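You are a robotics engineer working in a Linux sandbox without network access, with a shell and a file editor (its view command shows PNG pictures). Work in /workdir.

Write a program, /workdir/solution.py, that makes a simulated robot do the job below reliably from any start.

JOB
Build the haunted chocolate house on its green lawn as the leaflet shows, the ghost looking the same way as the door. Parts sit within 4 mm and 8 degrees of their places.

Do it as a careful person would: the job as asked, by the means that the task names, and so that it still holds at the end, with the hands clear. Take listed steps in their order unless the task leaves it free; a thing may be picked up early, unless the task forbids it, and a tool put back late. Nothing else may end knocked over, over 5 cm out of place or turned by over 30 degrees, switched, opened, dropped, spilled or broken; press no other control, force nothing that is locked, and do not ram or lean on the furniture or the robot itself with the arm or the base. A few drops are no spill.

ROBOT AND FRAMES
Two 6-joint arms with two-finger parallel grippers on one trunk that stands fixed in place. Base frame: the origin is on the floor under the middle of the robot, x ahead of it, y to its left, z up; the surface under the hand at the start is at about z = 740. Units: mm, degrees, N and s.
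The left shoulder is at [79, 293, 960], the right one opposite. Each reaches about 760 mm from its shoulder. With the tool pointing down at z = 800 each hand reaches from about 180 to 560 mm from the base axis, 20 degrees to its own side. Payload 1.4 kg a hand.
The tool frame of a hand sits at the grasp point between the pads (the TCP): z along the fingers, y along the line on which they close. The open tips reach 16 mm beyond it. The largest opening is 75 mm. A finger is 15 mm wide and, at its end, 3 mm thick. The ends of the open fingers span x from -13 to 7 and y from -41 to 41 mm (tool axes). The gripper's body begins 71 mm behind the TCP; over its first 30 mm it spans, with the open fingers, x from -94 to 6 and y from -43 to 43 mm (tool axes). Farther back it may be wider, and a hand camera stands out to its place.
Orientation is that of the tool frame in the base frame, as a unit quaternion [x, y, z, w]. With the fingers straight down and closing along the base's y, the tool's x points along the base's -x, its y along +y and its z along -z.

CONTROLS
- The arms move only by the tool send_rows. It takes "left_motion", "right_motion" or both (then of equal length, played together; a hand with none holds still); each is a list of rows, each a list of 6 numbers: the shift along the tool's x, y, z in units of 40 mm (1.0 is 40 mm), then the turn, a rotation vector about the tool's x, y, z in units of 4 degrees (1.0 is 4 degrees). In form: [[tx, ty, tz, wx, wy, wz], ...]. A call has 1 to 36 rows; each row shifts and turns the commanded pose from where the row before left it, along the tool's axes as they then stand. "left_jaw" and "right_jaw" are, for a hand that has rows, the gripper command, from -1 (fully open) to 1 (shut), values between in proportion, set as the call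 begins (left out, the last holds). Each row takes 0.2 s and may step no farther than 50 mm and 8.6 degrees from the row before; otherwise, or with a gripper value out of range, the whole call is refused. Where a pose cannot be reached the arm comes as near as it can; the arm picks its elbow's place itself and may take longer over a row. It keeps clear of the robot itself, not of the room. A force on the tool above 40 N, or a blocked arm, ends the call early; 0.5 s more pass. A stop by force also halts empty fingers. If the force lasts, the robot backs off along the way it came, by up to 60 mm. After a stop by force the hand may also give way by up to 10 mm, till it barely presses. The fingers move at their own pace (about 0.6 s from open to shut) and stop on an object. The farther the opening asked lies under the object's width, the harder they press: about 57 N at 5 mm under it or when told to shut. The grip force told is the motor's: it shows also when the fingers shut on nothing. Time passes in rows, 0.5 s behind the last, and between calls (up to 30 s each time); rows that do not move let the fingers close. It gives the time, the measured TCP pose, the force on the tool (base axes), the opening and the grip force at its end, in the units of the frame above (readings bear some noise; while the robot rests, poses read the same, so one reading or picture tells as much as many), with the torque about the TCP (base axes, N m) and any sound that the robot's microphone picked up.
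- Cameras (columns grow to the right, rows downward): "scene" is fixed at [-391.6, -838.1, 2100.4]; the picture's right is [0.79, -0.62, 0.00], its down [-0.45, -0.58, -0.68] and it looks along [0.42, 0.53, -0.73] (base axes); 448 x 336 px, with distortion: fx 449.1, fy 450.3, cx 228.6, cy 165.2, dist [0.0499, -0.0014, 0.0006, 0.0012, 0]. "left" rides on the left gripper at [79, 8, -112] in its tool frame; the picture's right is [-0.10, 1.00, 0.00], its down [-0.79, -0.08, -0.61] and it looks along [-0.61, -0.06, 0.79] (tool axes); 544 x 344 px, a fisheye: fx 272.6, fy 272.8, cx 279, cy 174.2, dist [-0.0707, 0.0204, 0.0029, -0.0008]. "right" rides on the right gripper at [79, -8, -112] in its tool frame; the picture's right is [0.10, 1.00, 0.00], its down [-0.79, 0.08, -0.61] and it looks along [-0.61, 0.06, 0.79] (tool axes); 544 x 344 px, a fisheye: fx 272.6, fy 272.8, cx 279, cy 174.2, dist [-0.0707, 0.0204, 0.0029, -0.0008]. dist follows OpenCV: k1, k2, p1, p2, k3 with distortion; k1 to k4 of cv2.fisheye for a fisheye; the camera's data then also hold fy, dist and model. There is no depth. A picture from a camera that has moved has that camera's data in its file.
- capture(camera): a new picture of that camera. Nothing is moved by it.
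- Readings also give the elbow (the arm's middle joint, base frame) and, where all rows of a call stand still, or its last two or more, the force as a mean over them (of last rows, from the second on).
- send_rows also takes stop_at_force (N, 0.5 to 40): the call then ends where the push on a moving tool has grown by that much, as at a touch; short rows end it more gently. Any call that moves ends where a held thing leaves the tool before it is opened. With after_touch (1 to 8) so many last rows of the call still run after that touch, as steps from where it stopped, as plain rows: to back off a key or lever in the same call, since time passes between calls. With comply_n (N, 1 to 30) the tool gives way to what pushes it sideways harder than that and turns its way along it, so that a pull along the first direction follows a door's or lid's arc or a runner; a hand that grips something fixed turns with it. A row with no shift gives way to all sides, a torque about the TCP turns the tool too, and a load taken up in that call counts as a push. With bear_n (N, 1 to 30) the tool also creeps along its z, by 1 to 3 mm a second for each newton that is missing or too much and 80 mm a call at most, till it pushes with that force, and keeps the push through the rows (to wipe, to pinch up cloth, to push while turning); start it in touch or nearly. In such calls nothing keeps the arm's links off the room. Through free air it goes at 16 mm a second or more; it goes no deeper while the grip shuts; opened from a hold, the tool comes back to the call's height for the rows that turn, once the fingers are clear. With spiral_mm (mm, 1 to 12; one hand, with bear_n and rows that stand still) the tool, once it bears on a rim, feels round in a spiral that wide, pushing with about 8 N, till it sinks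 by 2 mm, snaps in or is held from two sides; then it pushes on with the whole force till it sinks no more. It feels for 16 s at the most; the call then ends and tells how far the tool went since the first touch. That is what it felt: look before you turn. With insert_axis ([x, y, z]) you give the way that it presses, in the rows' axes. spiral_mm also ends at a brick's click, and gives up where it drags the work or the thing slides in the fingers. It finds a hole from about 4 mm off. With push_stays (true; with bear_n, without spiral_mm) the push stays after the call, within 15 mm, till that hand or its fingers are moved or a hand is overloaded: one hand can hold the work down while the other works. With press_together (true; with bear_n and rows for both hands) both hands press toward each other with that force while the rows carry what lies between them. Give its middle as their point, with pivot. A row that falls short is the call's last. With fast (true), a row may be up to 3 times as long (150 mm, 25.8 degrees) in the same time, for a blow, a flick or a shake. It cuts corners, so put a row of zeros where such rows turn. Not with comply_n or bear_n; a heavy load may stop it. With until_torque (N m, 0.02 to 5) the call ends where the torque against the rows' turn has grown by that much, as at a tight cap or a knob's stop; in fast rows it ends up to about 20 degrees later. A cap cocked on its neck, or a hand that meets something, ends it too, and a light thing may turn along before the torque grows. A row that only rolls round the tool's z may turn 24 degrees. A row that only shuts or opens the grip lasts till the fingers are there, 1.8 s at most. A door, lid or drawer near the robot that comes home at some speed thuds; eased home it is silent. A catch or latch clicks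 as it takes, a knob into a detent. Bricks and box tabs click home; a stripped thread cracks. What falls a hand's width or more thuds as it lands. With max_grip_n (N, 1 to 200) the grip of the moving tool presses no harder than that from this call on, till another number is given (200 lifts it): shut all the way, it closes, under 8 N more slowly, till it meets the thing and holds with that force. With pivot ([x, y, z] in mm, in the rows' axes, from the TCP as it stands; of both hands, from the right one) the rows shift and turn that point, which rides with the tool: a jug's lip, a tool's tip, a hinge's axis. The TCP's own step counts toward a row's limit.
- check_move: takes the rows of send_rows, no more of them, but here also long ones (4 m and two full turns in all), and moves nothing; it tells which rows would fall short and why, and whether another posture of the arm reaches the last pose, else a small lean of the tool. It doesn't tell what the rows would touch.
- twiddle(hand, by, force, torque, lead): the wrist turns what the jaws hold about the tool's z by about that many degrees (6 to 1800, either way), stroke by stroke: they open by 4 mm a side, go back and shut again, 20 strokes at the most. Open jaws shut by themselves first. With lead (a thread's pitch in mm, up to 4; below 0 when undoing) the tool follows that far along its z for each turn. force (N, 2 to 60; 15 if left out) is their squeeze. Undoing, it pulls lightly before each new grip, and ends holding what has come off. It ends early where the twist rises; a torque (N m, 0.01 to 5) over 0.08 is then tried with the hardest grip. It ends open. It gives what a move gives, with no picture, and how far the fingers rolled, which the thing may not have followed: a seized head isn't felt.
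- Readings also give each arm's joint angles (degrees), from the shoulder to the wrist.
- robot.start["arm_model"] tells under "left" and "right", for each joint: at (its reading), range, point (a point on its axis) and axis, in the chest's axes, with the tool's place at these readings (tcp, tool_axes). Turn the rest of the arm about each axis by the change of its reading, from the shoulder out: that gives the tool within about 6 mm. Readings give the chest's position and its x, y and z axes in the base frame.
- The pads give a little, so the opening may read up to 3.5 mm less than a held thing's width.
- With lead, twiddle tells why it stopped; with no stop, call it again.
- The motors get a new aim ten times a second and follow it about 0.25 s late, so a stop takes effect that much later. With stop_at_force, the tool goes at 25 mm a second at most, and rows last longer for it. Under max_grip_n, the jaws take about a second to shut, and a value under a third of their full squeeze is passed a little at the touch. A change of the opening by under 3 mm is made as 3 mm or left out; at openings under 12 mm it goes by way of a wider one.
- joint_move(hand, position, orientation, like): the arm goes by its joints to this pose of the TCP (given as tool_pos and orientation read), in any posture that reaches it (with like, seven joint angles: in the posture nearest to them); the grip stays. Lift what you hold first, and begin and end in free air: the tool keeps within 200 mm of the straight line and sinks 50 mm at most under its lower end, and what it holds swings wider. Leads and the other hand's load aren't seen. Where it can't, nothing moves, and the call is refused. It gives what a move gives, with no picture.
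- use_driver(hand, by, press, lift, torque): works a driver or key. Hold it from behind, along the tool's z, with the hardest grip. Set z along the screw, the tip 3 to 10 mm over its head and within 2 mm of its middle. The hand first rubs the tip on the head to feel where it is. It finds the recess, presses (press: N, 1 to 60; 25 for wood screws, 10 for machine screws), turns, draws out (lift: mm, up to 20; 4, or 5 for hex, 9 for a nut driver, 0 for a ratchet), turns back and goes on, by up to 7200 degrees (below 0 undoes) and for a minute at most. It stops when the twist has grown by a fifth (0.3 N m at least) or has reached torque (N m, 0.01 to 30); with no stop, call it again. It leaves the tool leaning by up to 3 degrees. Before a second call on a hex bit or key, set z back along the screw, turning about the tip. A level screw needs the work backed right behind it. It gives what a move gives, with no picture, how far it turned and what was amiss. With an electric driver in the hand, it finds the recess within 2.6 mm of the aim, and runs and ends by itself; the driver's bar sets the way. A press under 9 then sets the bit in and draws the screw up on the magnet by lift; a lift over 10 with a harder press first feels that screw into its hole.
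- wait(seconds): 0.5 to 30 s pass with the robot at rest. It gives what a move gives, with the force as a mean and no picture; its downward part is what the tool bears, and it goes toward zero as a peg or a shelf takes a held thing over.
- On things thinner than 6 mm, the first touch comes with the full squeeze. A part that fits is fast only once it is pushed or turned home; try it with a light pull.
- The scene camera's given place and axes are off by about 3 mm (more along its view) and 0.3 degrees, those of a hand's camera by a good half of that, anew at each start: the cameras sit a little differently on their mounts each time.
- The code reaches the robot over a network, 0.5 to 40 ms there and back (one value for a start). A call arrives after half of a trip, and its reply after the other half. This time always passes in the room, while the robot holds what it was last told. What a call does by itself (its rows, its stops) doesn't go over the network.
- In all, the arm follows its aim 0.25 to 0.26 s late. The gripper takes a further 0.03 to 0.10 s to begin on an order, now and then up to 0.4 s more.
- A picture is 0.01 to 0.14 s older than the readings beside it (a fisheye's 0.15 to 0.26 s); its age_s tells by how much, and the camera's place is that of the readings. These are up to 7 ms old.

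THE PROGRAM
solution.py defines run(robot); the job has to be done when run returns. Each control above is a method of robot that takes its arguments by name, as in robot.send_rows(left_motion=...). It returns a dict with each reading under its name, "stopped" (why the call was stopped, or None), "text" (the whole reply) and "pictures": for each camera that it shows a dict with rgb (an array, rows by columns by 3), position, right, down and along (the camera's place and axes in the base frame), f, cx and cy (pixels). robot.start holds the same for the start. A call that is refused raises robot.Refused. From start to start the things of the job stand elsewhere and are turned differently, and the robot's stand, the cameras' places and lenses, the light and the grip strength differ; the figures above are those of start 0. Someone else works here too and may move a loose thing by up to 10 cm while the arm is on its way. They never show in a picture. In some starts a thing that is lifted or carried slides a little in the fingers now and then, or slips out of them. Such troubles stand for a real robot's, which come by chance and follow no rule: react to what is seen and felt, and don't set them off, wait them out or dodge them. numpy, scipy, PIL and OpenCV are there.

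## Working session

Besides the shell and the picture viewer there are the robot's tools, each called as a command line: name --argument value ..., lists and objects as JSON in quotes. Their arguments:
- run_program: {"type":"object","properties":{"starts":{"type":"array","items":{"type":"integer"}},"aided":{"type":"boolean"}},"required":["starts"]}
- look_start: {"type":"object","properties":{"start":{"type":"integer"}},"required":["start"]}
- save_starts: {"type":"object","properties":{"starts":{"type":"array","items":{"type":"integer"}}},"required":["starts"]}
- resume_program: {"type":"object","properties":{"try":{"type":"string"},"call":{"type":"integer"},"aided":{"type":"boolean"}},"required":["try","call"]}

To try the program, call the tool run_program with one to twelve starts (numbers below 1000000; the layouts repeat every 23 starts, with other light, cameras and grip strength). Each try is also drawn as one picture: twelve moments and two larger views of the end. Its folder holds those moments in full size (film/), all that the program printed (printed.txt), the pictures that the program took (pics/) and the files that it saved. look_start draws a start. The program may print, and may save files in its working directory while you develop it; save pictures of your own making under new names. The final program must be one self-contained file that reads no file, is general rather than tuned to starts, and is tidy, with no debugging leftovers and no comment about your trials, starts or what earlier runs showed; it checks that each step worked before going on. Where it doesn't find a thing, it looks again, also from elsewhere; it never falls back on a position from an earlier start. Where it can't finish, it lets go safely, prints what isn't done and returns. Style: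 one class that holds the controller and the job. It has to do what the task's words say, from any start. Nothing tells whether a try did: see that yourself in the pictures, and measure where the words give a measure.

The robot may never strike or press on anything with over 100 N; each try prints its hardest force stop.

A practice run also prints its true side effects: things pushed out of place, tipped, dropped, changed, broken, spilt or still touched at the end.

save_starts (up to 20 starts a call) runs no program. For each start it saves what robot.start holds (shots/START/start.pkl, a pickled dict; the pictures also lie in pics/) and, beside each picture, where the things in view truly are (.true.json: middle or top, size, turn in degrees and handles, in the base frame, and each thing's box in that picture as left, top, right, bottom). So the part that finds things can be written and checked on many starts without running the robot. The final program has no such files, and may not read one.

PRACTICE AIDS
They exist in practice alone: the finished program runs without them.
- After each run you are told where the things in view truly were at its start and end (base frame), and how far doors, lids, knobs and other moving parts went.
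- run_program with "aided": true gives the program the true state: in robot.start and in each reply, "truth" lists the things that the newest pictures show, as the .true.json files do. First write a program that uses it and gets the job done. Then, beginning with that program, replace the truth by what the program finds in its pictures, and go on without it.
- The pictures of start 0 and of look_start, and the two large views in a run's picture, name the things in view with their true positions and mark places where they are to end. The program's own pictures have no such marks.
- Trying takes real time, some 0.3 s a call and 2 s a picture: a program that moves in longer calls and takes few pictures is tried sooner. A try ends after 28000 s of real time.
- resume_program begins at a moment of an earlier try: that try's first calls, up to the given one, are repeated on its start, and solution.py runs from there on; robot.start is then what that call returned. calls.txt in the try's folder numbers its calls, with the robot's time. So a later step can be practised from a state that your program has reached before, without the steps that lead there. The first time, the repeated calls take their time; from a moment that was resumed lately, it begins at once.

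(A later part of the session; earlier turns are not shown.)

resume_program --try "016_start65" --call 173 --aided true

```text
start 65: the program ran to its end; ended at 491 s after 129 calls; force stops 0; side effects: hh grave is still touched; picture: runs/017_start65/film.png
truly, at the start (base frame, mm): chocolate lawn middle [455.0, 56.0, 748.0], turned -84.0 degrees; moon gable middle [541.0, 289.0, 807.0], turned -89.0 degrees; door gable middle [493.0, 288.0, 807.0], turned -89.0 degrees; purple roof middle [494.0, -213.0, 786.0], turned 163.0 degrees; side wall middle [445.0, 288.0, 780.0], turned -89.0 degrees; side wall middle [397.0, 287.0, 780.0], turned -89.0 degrees; round tower middle [311.0, -317.0, 799.0], turned 119.0 degrees; purple spire middle [276.0, -82.0, 772.0], turned -31.0 degrees; tombstone middle [348.0, 315.0, 770.0], turned -89.0 degrees; tombstone middle [349.0, 259.0, 770.0], turned -89.0 degrees; chocolate ghost middle [383.0, -358.0, 769.0], turned 94.0 degrees; chocolate pumpkin middle [292.0, 45.0, 763.0], turned -41.0 degrees; slotted block middle [445.0, 288.0, 749.0], turned -89.0 degrees
truly, at the end (base frame, mm): chocolate lawn middle [456.0, 56.0, 748.0], turned -84.0 degrees; moon gable middle [523.0, 88.0, 805.0], turned -84.0 degrees; door gable middle [435.0, 79.0, 805.0], turned -83.0 degrees; purple roof middle [494.0, 85.0, 852.0], turned 96.0 degrees; side wall middle [469.0, 134.0, 778.0], turned 7.0 degrees; round tower middle [496.0, -21.0, 805.0], turned -130.0 degrees; purple spire middle [497.0, -21.0, 887.0], turned -100.0 degrees; tombstone middle [392.0, 105.0, 782.0], turned 96.0 degrees; tombstone middle [349.0, 259.0, 770.0], turned -89.0 degrees; chocolate ghost middle [383.0, -358.0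, 769.0], turned 94.0 degrees; chocolate pumpkin middle [292.0, 45.0, 763.0], turned -41.0 degrees; slotted block middle [445.0, 288.0, 749.0], turned -89.0 degrees; leaflet middle [750.0, 28.0, 873.0], turned -93.0 degrees
[179 320.2] A 0 before [-4.4  2.4  3.2] after [-2.2  3.3 -0.9] -- lag [1.3 0.  3.3] F [-1.5, 0.2, 5.4] lawn 0.90
[186 329.3] B 0 before [-4.5  2.2  2.4] after [-2.5  2.8 -1.6] -- lag [ 0.9 -1.1  3.8] F [-1.0, 1.8, 9.1] lawn 0.80
[191 336.6] C 0 before [-0.8 -1.8  3.6] after [-0.7  7.7 -0.6] -- lag [ 1.9 -3.3  4.2] F [1.0, 0.5, 7.4] lawn 0.91
[196 344.8] A 1.5 before [-5.2  2.3  1.7] after [-1.7  3.1 -1.3] -- lag [0.4 0.2 3. ] F [-1.6, 2.2, 6.5] lawn 0.89
[203 353.9] B 1.5 before [-3.1  2.9  3.5] after [-3.3  3.9 -1.2] -- lag [-0.5 -1.   3.8] F [-1.4, 1.0, 8.2] lawn 0.89
[208 361.2] C 1.5 before [-2.   0.3  3.4] after [-1.9  2.4 -0.6] -- lag [-2.7 -2.3  3.6] F [-0.2, 0.6, 9.4] lawn 0.91
[213 369.4] A -1.5 before [-5.  -0.6  2.3] after [-2.7  0.4 -4.1] IN lag [-0.1  0.1  0.5] F [-1.3, 0.4, 0.6] lawn 0.95
[220 378.6] B -1.5 before [-4.7  0.1  3.5] after [-1.4  0.2 -5.3] IN lag [ 0.2 -1.7  1.1] F [0.1, 0.8, 2.6] lawn 0.95
[227 387.2] C -1.5 before [-3.4 -1.1  4.3] after [-4.2 -0.1 -4. ] IN lag [-2.6 -0.7  1.4] F [-0.4, 0.2, 4.3] lawn 0.90
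[234 396.7] A 2.5 before [-4.2  4.1  3.3] after [-2.2  4.  -1. ] -- lag [-0.3 -0.3  3.1] F [-1.8, 0.9, 6.8] lawn 0.89
[241 405.8] B 2.5 before [-3.6  4.3  4. ] after [-2.6  5.  -0.7] -- lag [-0.1 -1.1  4.2] F [-0.7, 1.3, 9.1] lawn 0.91
[246 413.0] C 2.5 before [-1.9  1.4  3.8] after [-2.4  2.9 -0.6] -- lag [-2.9 -2.1  5. ] F [0.4, 2.1, 9.5] lawn 0.91
[251 421.4] A -2.5 before [-3.8 -1.6  1.7] after [-2.7 -1.1 -4.3] IN lag [ 0.2 -0.3  1.2] F [-0.9, 0.8, 0.0] lawn 0.98
[258 430.5] B -2.5 before [-3.9  0.   4. ] after [-1.8 -0.8 -4.6] IN lag [ 0.4 -0.4  1.5] F [1.1, 0.1, 0.1] lawn 0.95
[265 439.1] C -2.5 before [-3.6 -2.4  3.6] after [-3.2  0.3 -4.2] IN lag [-1.2 -1.   1.2] F [1.1, -0.5, 4.4] lawn 0.89
[272 448.4] A 0.8 before [-4.1  2.5  2.7] after [-2.6  1.3 -3.2] IN lag [-1.1 -0.3  1.2] F [-0.3, 1.1, -0.9] lawn 0.89
[277 456.3] B 0.8 before [-3.   1.4  4.6] after [-2.   0.6 -5. ] IN lag [-1.3 -1.6  1.2] F [0.7, -1.8, 3.7] lawn 0.98
[284 465.0] C 0.8 before [-3.9  0.7  4.1] after [-4.6  0.3 -4. ] IN lag [-3.8 -0.4  1.6] F [0.2, -0.3, 4.3] lawn 0.89
[289 473.1] A -0.8 before [-5.2  0.2  2.6] after [-1.8  0.6 -2.9] IN lag [ 0.6 -0.2  1.3] F [-1.4, 0.2, -0.3] lawn 0.91
[294 480.9] B -0.8 before [-3.4  0.1  3.3] after [-3.6  0.5 -4.4] IN lag [-1.  -0.4  1.4] F [0.5, -0.8, 1.0] lawn 0.95
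[301 489.7] C -0.8 before [-3.  -0.6  4.5] after [-3.9  0.2 -3.9] IN lag [-2.7 -0.9  1.4] F [0.7, -0.5, 3.7] lawn 0.84
real 338 s, cpu 18 s
```

```bash
cd /workdir && ls && wc -l src/*.py && cat build.sh
```

```text
base.py
build.sh
cal.pkl
cal1.py
cal2.py
cam.py
col.py
colours.pkl
colplot.py
cw19.pkl
e1.py
e2.py
e3.py
e4.py
e5.py
face.py
fake.py
geofit.py
geofit2.py
ih.py
kin.py
lawnfit.pkl
lg.sh
lk.py
log.pkl
mk.sh
mo.py
montage.py
obs.pkl
pics
pt.py
pt2.py
pt3.py
pt4.py
pt5.py
pt6.py
pt7.py
ptall.sh
reach.py
res.sh
runs
shots
solution.py
src
st1.py
start0
t1.py
t10.py
t11.py
t12.py
t2.py
t3.py
t4.py
t5.py
t6.py
t7.py
t8.py
t9.py
truth.py
v
vt.py
x1.py
x2.py
x3.py
  136 src/dev.py
  415 src/p1.py
  475 src/p2.py
  262 src/p3.py
  331 src/p4.py
 1619 total
#!/bin/bash
# ./build.sh [dev]
cd /workdir; cat src/p1.py src/p2.py src/p3.py src/p4.py > solution.py
if [ -n "$1" ]; then cat src/dev.py >> solution.py; fi
if [ -n "$2" ]; then cat $2 >> solution.py; fi
```

```bash
cd /workdir && cat src/p1*.py
```

```text
"""Builds the haunted chocolate house on its lawn.

The hand cameras match outlines of the parts' models to their pictures. One Kalman filter
keeps the places of all things together with the errors of both arms, so that a held part
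and its hole are known relative to each other. Units: mm, degrees, N.
"""
import itertools
from types import SimpleNamespace as Record

import cv2
import numpy as np
from scipy.spatial import ConvexHull
from scipy.spatial.transform import Rotation

# ---------------------------------------------------------------- poses

X, Y, Z = range(3)
TABLE = 740.0
DOWN = np.diag([-1.0, 1.0, -1.0, 1.0])


def turn(axis, degrees):
    angle = np.radians(degrees)
    pose = np.tile(np.eye(4), np.shape(angle) + (1, 1))
    i, j = (axis + 1) % 3, (axis + 2) % 3
    pose[..., i, i] = pose[..., j, j] = np.cos(angle)
    pose[..., j, i] = np.sin(angle)
    pose[..., i, j] = -np.sin(angle)
    return pose


def shift(x=0.0, y=0.0, z=0.0):
    pose = np.eye(4)
    pose[:3, 3] = x, y, z
    return pose


def as_pose(step):
    """The pose made by a shift and a rotation vector (six numbers)."""
    pose = shift(*step[:3])
    pose[:3, :3] = Rotation.from_rotvec(step[3:], degrees=True).as_matrix()
    return pose


def as_step(pose):
    return np.r_[pose[:3, 3], Rotation.from_matrix(pose[:3, :3]).as_rotvec(degrees=True)]


def between(start, end):
    """The end pose in the start pose's frame."""
    return np.linalg.inv(start) @ end


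def apply(pose, points):
    return points @ np.swapaxes(pose[..., :3, :3], -1, -2) + pose[..., None, :3, 3]


def adjoint(pose):
    """Carries a small step from a pose's own frame into the frame that it is given in."""
    matrix = np.zeros((6, 6))
    matrix[:3, :3] = matrix[3:, 3:] = pose[:3, :3]
    matrix[:3, 3:] = np.radians(np.cross(pose[:3, 3], pose[:3, :3].T).T)
    return matrix


def length(vectors):
    return np.linalg.norm(vectors, axis=-1)


def unit(vectors):
    return vectors / (length(vectors)[..., None] + 1e-12)


# ---------------------------------------------------------------- arms

SIDE = {'left': 1.0, 'right': -1.0}
OTHER = {'left': 'right', 'right': 'left'}
LOWER = np.array([-148.0, -88.0, 20.0, -88.0, 2.0, -118.0])
UPPER = np.array([173.0, 118.0, 175.0, 88.0, 178.0, 118.0])
JOINT_AXES = (Z, Y, Y, Y, X, Z)
UPPER_ARM, FOREARM, WRIST = 264.0, (245.0, 60.0), 74.0
WRIST_TO_TOOL = shift(-44.0, 0.0, -166.3) @ DOWN


def joint_signs(hand):
    return np.array([-SIDE[hand], 1, 1, 1, SIDE[hand], SIDE[hand]])


def arm_frames(hand, joints):
    """The frames of the six joints and of the tool."""
    angles = (np.asarray(joints) - [0, 0, 90, 90, 90, 0]) * joint_signs(hand)
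    links = (shift(60, 300 * SIDE[hand], 960), shift(20), shift(z=UPPER_ARM),
             shift(FOREARM[0], 0, FOREARM[1]), shift(z=-WRIST), np.eye(4))
    frames = [np.eye(4)]
    for k, (link, axis) in enumerate(zip(links, JOINT_AXES)):
        frames.append(frames[-1] @ link @ turn(axis, angles[..., k]))
    return frames[1:] + [frames[-1] @ WRIST_TO_TOOL]


def arm_joints(hand, tool):
    """The joint angles for tool poses, elbow up; NaN beyond reach."""
    side = SIDE[hand]
    wrist = tool @ np.linalg.inv(WRIST_TO_TOOL)
    x, y, z = np.moveaxis(wrist[..., :3, 3] - [60, 300 * side, 960], -1, 0)
    heading = np.degrees(np.arctan2(y, x))
    local = turn(Z, -heading) @ wrist
    swing = np.degrees(np.arcsin(np.clip(-local[..., 1, 2], -1, 1)))
    pitch = np.arctan2(local[..., 0, 2], local[..., 2, 2])
    roll = np.degrees(np.arctan2(local[..., 1, 0], local[..., 1, 1]))
    out, up = np.hypot(x, y) - 20 + WRIST * np.sin(pitch), z + WRIST * np.cos(pitch)
    a, b, c = UPPER_ARM, np.hypot(*FOREARM), np.hypot(out, up)
    with np.errstate(invalid='ignore'):
        shoulder = np.degrees(np.arctan2(out, up) - np.arccos((a * a + c * c - b * b) / (2 * a * c)))
        elbow = np.degrees(np.arccos((c * c - a * a - b * b) / (2 * a * b)) + np.arctan2(*FOREARM[::-1]))
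    return np.stack([-side * heading, shoulder, elbow, np.degrees(pitch) - shoulder - elbow + 180,
                     90 + side * swing, side * roll], -1)


def joint_room(joints):
    """Degrees left to the nearest joint limit; negative beyond reach. A stretched arm bends its wrist less far."""
    wrist = 74 + 0.21 * joints[..., 2] - joints[..., 3]
    return np.nan_to_num(np.minimum(np.minimum(joints - LOWER, UPPER - joints).min(-1), wrist), nan=-99.0)


# ---------------------------------------------------------------- pictures

# A shade is a brightness, red over green and blue over green, as logarithms less the table's.
# Each colour runs from its shade in the dark to its shade in the light, with a spread about that line.
COLOURS = {
    'table': ((-0.70, 0.04, -0.03), (0.08, -0.01, 0.01), (0.12, 0.025, 0.04)),
    'wood': ((-1.05, 0.14, -0.15), (-0.15, 0.05, 0.04), (0.15, 0.03, 0.06)),
    'green': ((-0.78, -0.72, -0.13), (-0.40, -0.56, 0.02), (0.15, 0.06, 0.06)),
    'moss': ((-1.90, -0.65, -0.25), (-1.20, -0.72, -0.20), (0.25, 0.14, 0.14)),
    'hole': ((-1.65, -0.62, -0.16), (-0.55, -0.16, 0.27), (0.42, 0.10, 0.09)),
    'grey': ((-1.40, 0.05, -0.04), (-0.10, -0.21, 0.33), (0.36, 0.045, 0.055)),
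    'brown': ((-1.80, 0.32, -0.25), (-0.75, 0.08, 0.20), (0.20, 0.06, 0.13)),
    'yellow': ((-1.45, 0.20, -1.15), (-0.55, 0.08, -1.00), (0.18, 0.05, 0.22)),
    'orange': ((-1.30, 0.56, -1.05), (-0.18, 0.36, -0.22), (0.18, 0.05, 0.15)),
    'purple': ((-0.92, 0.23, 0.88), (-0.22, 0.02, 0.70), (0.20, 0.06, 0.16)),
    'cream': ((-0.55, -0.01, 0.03), (0.32, -0.14, 0.23), (0.14, 0.025, 0.035)),
    'paper': ((-0.15, -0.15, 0.27), (0.35, -0.17, 0.30), (0.12, 0.025, 0.035)),
    'black': ((-1.70, -0.08, 0.18), (-0.85, -0.16, 0.31), (0.20, 0.045, 0.08)),
}
COLOUR = {name: index for index, name in enumerate(COLOURS)}
DARK, LIGHT, BLUR = np.array(list(COLOURS.values()), np.float32).transpose(1, 0, 2)
COLOUR_VOLUME = BLUR.prod(1) * (1 + length((LIGHT - DARK) / BLUR) / 2.5)
TO_SHADES = np.array([[1 / 3, 1, 0], [1 / 3, -1, -1], [1 / 3, 0, 1]], np.float32)
LAWN_TINT = np.array([0, -0.22, -0.03], np.float32)
CONTRAST = np.array([0.25, 0.07, 0.10], np.float32)


def shades(rgb):
    return np.log(rgb + 6.0) @ TO_SHADES


def likeness(shade, colour):
    """From 1 for a colour's own shades down to 0 far from them."""
    offset, run = (shade - DARK[colour]) / BLUR[colour], (LIGHT[colour] - DARK[colour]) / BLUR[colour]
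    share = (np.einsum('...k,...k', offset, run) / (run * run).sum(-1)).clip(0, 1)
    offset = offset - share[..., None] * run
    return 1 / (1 + np.einsum('...k,...k', offset, offset) / 12)


def bend(lens, angle):
    k, square = lens['dist'], angle * angle
    return 1 + square * (k[0] + square * (k[1] + square * (k[2] + square * k[3])))


def to_pixels(lens, points):
    radius = np.hypot(points[..., 0], points[..., 1]) + 1e-9
    angle = np.minimum(np.arctan2(radius, points[..., 2]), 1.6)
    scale = (angle * bend(lens, angle) / radius)[..., None]
    return points[..., :2] * scale * (lens['f'], lens['fy']) + (lens['cx'], lens['cy'])


def to_rays(lens, pixels):
    flat = (pixels - (lens['cx'], lens['cy'])) / (lens['f'], lens['fy'])
    angle = radius = length(flat)
    for _ in range(4):
        angle = radius / bend(lens, angle)
    return np.concatenate([unit(flat) * np.sin(angle)[..., None], np.cos(angle)[..., None]], -1)


def sample(image, pixels):
    """An image's values at a table of pixels."""
    return cv2.remap(image, pixels.astype(np.float32), None, cv2.INTER_LINEAR, borderMode=cv2.BORDER_REPLICATE)


# ---------------------------------------------------------------- models of the things

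def box(xs, ys, zs):
    return np.array(list(itertools.product(xs, ys, zs)), float)


def plate(outline, front=-4.0, back=4.0, x=0.0):
    """An upright plate from the right half of its outline (x, z)."""
    return np.array([(x + side * u, y, z) for u, z in outline for side in (-1, 1) for y in (front, back)], float)


def lathe(profile, x=0.0, y=0.0, sides=20):
    """A round body from its profile (radius, z)."""
    angles = np.arange(sides) * 2 * np.pi / sides
    grow = 1 + (np.pi / sides) ** 2 / 3
    return np.array([(x + r * grow * np.cos(a), y + r * grow * np.sin(a), z) for r, z in profile for a in angles])


def arc(radius, z, angles=(0, 22.5, 45, 67.5, 90), height=None):
    return [(radius * np.cos(a), z + (height or radius) * np.sin(a)) for a in np.radians(angles)]


def model(*bodies, marks=()):
    """Joins convex bodies and flat marks on them, each given as (corners, colour)."""
    planes, firsts, edges, faces, owners = [], [], [], [], []
    pieces = list(bodies) + list(marks)
    for index, (corners, _) in enumerate(pieces):
        hull = ConvexHull(corners)
        own, face = np.unique(np.round(hull.equations, 5), axis=0, return_inverse=True)
        face = face.ravel() + len(planes)
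        firsts.append(len(planes))
        planes.extend(own)
        for i, k in itertools.product(range(len(face)), range(3)):
            if face[i] < face[hull.neighbors[i, k]]:
                edges.append(corners[np.delete(hull.simplices[i], k)])
                faces.append((face[i], face[hull.neighbors[i, k]]))
                owners.append(index)
    corners = np.vstack([corners for corners, _ in bodies])
    middle = (corners.min(0) + corners.max(0)) / 2
    planes, edges, faces = np.array(planes), np.array(edges), np.array(faces)
    across = length(np.abs(edges[:, 1] - edges[:, 0]) - [0, 8, 0]) < 0.01
    return Record(planes=planes, firsts=firsts, edges=edges, faces=faces, owners=np.array(owners),
                  sharp=across & (planes[faces, :3].prod(1).sum(1) < 0.85), thin=np.ptp(corners, axis=0).argmin(),
                  colours=np.array([COLOUR[colour] for _, colour in pieces]), bodies=len(bodies), pieces=pieces,
                  corners=corners, middle=middle, radius=length(corners - middle).max())


def slot(x, y, size_x, size_y, top):
    return box((x - size_x / 2, x + size_x / 2), (y - size_y / 2, y + size_y / 2), (top - 0.1, top + 0.02)), 'hole'


def socket(x, y, radius):
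    return lathe([(radius, 15.9), (radius, 16.02)], x, y), 'hole'


def window(x, sill, top):
    return plate([(9.2, sill)] + arc(9.2, top - 9), -4.9, 4.9, x), 'yellow'


def tab(half_width, colour='brown'):
    return plate([(half_width, 0), (half_width, 10)]), colour


def peg(radius, colour, height=10.0):
    return lathe([(radius, 0), (radius, height)]), colour


def roof_slope(side):
    outline = [(0, 58.7), (0, 65.5), (68, 3.7), (64.6, 0)]
    return np.array([(side * x, y, z) for x, z in outline for y in (-56, 56)], float), 'purple'


GABLE = (plate([(55, 9.5), (55, 68), (0, 118)]), 'brown'), tab(40)
MODELS = {
    'lawn': model(
        (box((-140, 140), (-100, 100), (0, 6)), 'grey'), (box((-125, 125), (-85, 85), (6, 15.98)), 'moss'),
        marks=[(box((-125, 125), (-85, 85), (15.9, 16)), 'green'),
               slot(-25, 63, 81, 9, 16), slot(-25, -19, 81, 9, 16), slot(-76, 22, 9, 53, 16), slot(26, 22, 9, 53, 16),
               slot(-96, -60, 27, 9, 16), slot(-54, -60, 27, 9, 16),
               socket(88, -48, 14.5), socket(28, -56, 11.5), socket(80, 32, 20.5)]),
    'block': model((box((-65, 65), (-115, 115), (0, 18)), 'wood')),
    'leaflet': model((np.vstack([plate([(210, 0)], -96.5, -94), plate([(210, 265)], 94, 96.5)]), 'paper')),
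    'side wall': model((plate([(36, 9.5), (36, 64)]), 'brown'), tab(26),
                       marks=[window(-16, 25, 52), window(16, 25, 52)]),
    'moon gable': model(*GABLE, marks=[(plate(arc(20, 64, range(-90, 91, 18)), -4.6, 4.6), 'cream')]),
    'door gable': model(*GABLE, marks=[window(-35.5, 31, 56), window(35.5, 31, 56), window(0, 69, 92),
                                       (plate([(14, 11)] + arc(14, 38), -6.6, -4), 'orange')]),
    'tombstone': model((plate([(15, 9.5)] + arc(15, 29)), 'grey'), tab(13, 'grey')),
    'roof': model(roof_slope(-1), roof_slope(1), (box((-9.6, 9.6), (-9.6, 9.6), (59, 91.8)), 'brown')),
    'tower': model((lathe([(19.9, 0), (19.9, 118)]), 'brown')),
    'spire': model((lathe([(22.8, 9), (22.8, 19), (1.6, 64.5)]), 'purple'), peg(13.5, 'purple', 9)),
    'ghost': model((lathe([(16.8, 9.5), (15, 20)]), 'cream'),
                   (lathe([(15, 20)] + arc(13.6, 43, height=15)), 'cream'), peg(14, 'cream')),
    'pumpkin': model((lathe(arc(19.5, 25, range(-60, 61, 20), height=17.3)), 'orange'), peg(11, 'orange'),
                     (lathe([(2.5, 39), (2.5, 46)], sides=8), 'green')),
}


def gripper_bodies(gap, grow=0.0):
    """The fingers and the gripper's body in the tool frame, grown on their outer sides."""
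    sections = ((16 + grow, -8, 7, 3), (-15, -27, 9, 6), (-45, -50, 11, 17), (-68, -92, 12, 24))
    bodies = [box((-94, 6 + 4 * grow), (-43 - grow, 43 + grow), (-100, -70 + 3 * grow))]
    for side, pair in itertools.product((-1, 1), zip(sections, sections[1:])):
        bodies.append(np.vstack([box((back, front + grow), side * (gap / 2 + np.array([0, thick + grow])), [z])
                                 for z, back, front, thick in pair]))
    return bodies


def first_hits(shape, pose, rays):
    """How far rays from the origin run till they meet a model at a pose, and the piece that they meet."""
    depth, piece = np.full(len(rays), np.inf), np.zeros(len(rays), int)
    middle = apply(pose, shape.middle)[0]
    near = np.flatnonzero(length(middle - np.maximum(rays @ middle, 0)[:, None] * rays) < shape.radius + 1)
    if len(near):
        normals = shape.planes[:, :3] @ pose[:3, :3].T
        rate = rays[near] @ normals.T + 1e-12
        reach = (normals @ pose[:3, 3] - shape.planes[:, 3]) / rate
        enter = np.maximum.reduceat(np.where(rate < 0, reach, 0.0), shape.firsts, axis=1)
        leave = np.minimum.reduceat(np.where(rate > 0, reach, np.inf), shape.firsts, axis=1)
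        enter[enter >= leave] = np.inf
        depth[near], piece[near] = enter.min(1), enter.argmin(1)
    return depth, piece


def contour(shape, pose, lens, spacing=4.0):
    """Points on the outlines of a model's pieces and on a plate's corners, with their pixels and outward normals."""
    eye = np.linalg.inv(pose)[:, 3]
    sight = unit(eye[:3] - shape.edges.mean(1))
    slant = (shape.planes[shape.faces, :3] * sight[:, None]).sum(-1)
    crease = shape.sharp & (slant > 0.08).all(1)
    glancing = ((np.abs(shape.planes[shape.faces, Y]) > 0.999) & (slant > 0.01) & (slant < 0.14)).any(1)
    glancing |= (shape.owners >= shape.bodies) & (np.abs(sight[:, shape.thin]) < 0.25)
    rim = np.flatnonzero(((slant.prod(1) < 0) | crease) & ~glancing)
    ends = to_pixels(lens, apply(pose, shape.edges[rim]))
    counts = np.minimum(length(ends[:, 1] - ends[:, 0]) / spacing * np.where(shape.sharp[rim], 2, 1), 60)
    counts = np.diff(np.floor(np.r_[0.5, 0.5 + np.cumsum(counts)])).astype(int)
    edge = np.repeat(rim, counts)
    share = (np.arange(len(edge)) - np.repeat(np.cumsum(counts) - counts, counts) + 0.5) / np.repeat(counts, counts)
    share = np.where(shape.sharp[edge], 0.12 + 0.76 * share, share)
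    along = shape.edges[edge, 1] - shape.edges[edge, 0]
    points = shape.edges[edge, 0] + share[:, None] * along
    outward = unit(shape.planes[shape.faces[edge], :3].sum(1))
    pixels, ahead, outside = to_pixels(lens, apply(pose, np.stack([points, points + 0.05 * unit(along),
                                                                   points + 0.05 * outward])))
    normals = unit(ahead - pixels)[:, ::-1] * [1, -1]
    normals *= np.where(((outside - pixels) * normals).sum(1) < 0, -1, 1)[:, None]
    return points, pixels, normals, shape.owners[edge], crease[edge]


def pixel_rates(lens, pose, points):
    """How the points' pixels move with a small step of their frame: points by 2 by 6."""
    moved = np.stack([pose @ as_pose(step) for step in 0.02 * np.eye(6)])
    return (to_pixels(lens, apply(moved, points)) - to_pixels(lens, apply(pose, points))).transpose(1, 2, 0) / 0.02


def find_edges(view, pixels, normals, inner, outer, reach):
    """Searches along the normals for the step from the inner to the outer colour (-1: any other).

    Returns how far out it lies and how well it shows, from 0 to 1.
    """
    offsets = np.arange(-reach - 2, reach + 2.1, 0.5)
    line = pixels[:, None] + offsets[:, None] * normals[:, None]
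    across = (normals[:, ::-1] * [1, -1])[:, None]
    rgb = sum(sample(view.rgb, line + side * across) for side in (-1, 0, 1)) / 3
    shade = shades(rgb) - view.table
    inside, outside = shade[:, :-8], shade[:, 8:]
    step = (shade[:, 2:-6] - shade[:, 6:-2]) / CONTRAST
    fits_inside = np.maximum(*(likeness(inside - tint, inner[:, None]) for tint in (0, LAWN_TINT))) ** 2
    fits_outside = np.where(outer[:, None] >= 0, likeness(outside, outer[:, None]) ** 2,
                            1 - 0.8 * likeness(outside, inner[:, None]) ** 3)
    strength = np.maximum((step * unit((inside - outside) / CONTRAST)).sum(-1), 0)
    peak = np.zeros(strength.shape, bool)
    peak[:, 1:-1] = (strength[:, 1:-1] >= strength[:, :-2]) & (strength[:, 1:-1] > strength[:, 2:])
    quality = peak * fits_inside * fits_outside * strength ** 2 / (strength ** 2 + 1.0)
    best = (quality * np.exp(-0.4 * (offsets[4:-4] / reach) ** 2)).argmax(1)
    rows = np.arange(len(best))
    window = rgb[rows[:, None], best[:, None] + np.arange(9)]
    direction = (step[rows, best] / CONTRAST) @ TO_SHADES.T / (window.mean(1) + 6)
    slope = np.maximum(-np.diff((window * direction[:, None]).sum(-1)), 0) ** 2 + 1e-12
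    return offsets[best + 4] + slope @ np.arange(-1.75, 2, 0.5) / slope.sum(1), quality[rows, best]


# ---------------------------------------------------------------- clearances

def skin(corners, spacing):
    """Points all over a convex body, on its edges first."""
    shape = model((corners, 'black'))
    points = [np.linspace(a, b, int(2 * length(b - a) / spacing) + 2) for a, b in shape.edges]
    for a, b, c in corners[ConvexHull(corners).simplices]:
        count = int(2 * max(length(b - a), length(c - a)) / spacing) + 1
        points.append(a + np.array([(i, j) for i in range(count) for j in range(count - i)]) @ [b - a, c - a] / count)
    points = np.vstack(points)
    return np.vstack([corners, points[np.unique(points // spacing, axis=0, return_index=True)[1]]])


def hand_balls():
    """Balls that cover the shut hand: middle, radius, and which way each goes as the fingers open."""
    balls = [(-44, 0, z, 30, 0) for z in (-120, -150, -180)] + [(x, 0, -130, 12, 0) for x in (0, 20, 40, 60)]
    balls.append((88, 0, -124, 28, 0))
    for index, body in enumerate(gripper_bodies(0.0)):
        side = np.sign(body[:, 1].mean()) if index else 0
        balls += [(*point, 0, side) for point in skin(body, 7 if body[:, 2].max() > 0 else 12)]
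    return np.array(balls)


HAND = hand_balls()
SKINS = {kind: np.vstack([skin(corners, 10) for corners, _ in shape.pieces[:shape.bodies]])
         for kind, shape in MODELS.items() if kind != 'leaflet'}
ROBOT_SLAB = model((box((-80, 165), (-440, 440), (795, 868)), 'black'))
LEAFLET_SPACE = model((np.vstack([plate([(250, 0)], -100, 130), plate([(250, 270)], 92, 130)]), 'paper'))
UNSEEN_SPACE = model((box((150, 900), (-700, 800), (TABLE, 875)), 'black'))
UNSEEN_LEAFLET = model((box((640, 1000), (-700, 800), (TABLE, 1010)), 'black'))
FAR = 70.0


def distances(obstacles, points):
    """How far points lie from the table or the nearest obstacle (a model with its pose), up to FAR."""
    nearest = np.minimum(points[..., 2] - TABLE, FAR)
    low, high = points.reshape(-1, 3).min(0), points.reshape(-1, 3).max(0)
    for shape, pose in obstacles:
        middle = apply(pose, shape.middle)[0]
        if length(middle - middle.clip(low, high)) < shape.radius + FAR:
            local = apply(np.linalg.inv(pose), points)
            near = ((local > shape.corners.min(0) - FAR) & (local < shape.corners.max(0) + FAR)).all(-1)
            beyond = np.maximum.reduceat(local[near] @ shape.planes[:, :3].T + shape.planes[:, 3], shape.firsts, axis=1)
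            nearest[near] = np.minimum(nearest[near], beyond[:, :shape.bodies].min(1))
    return nearest
```

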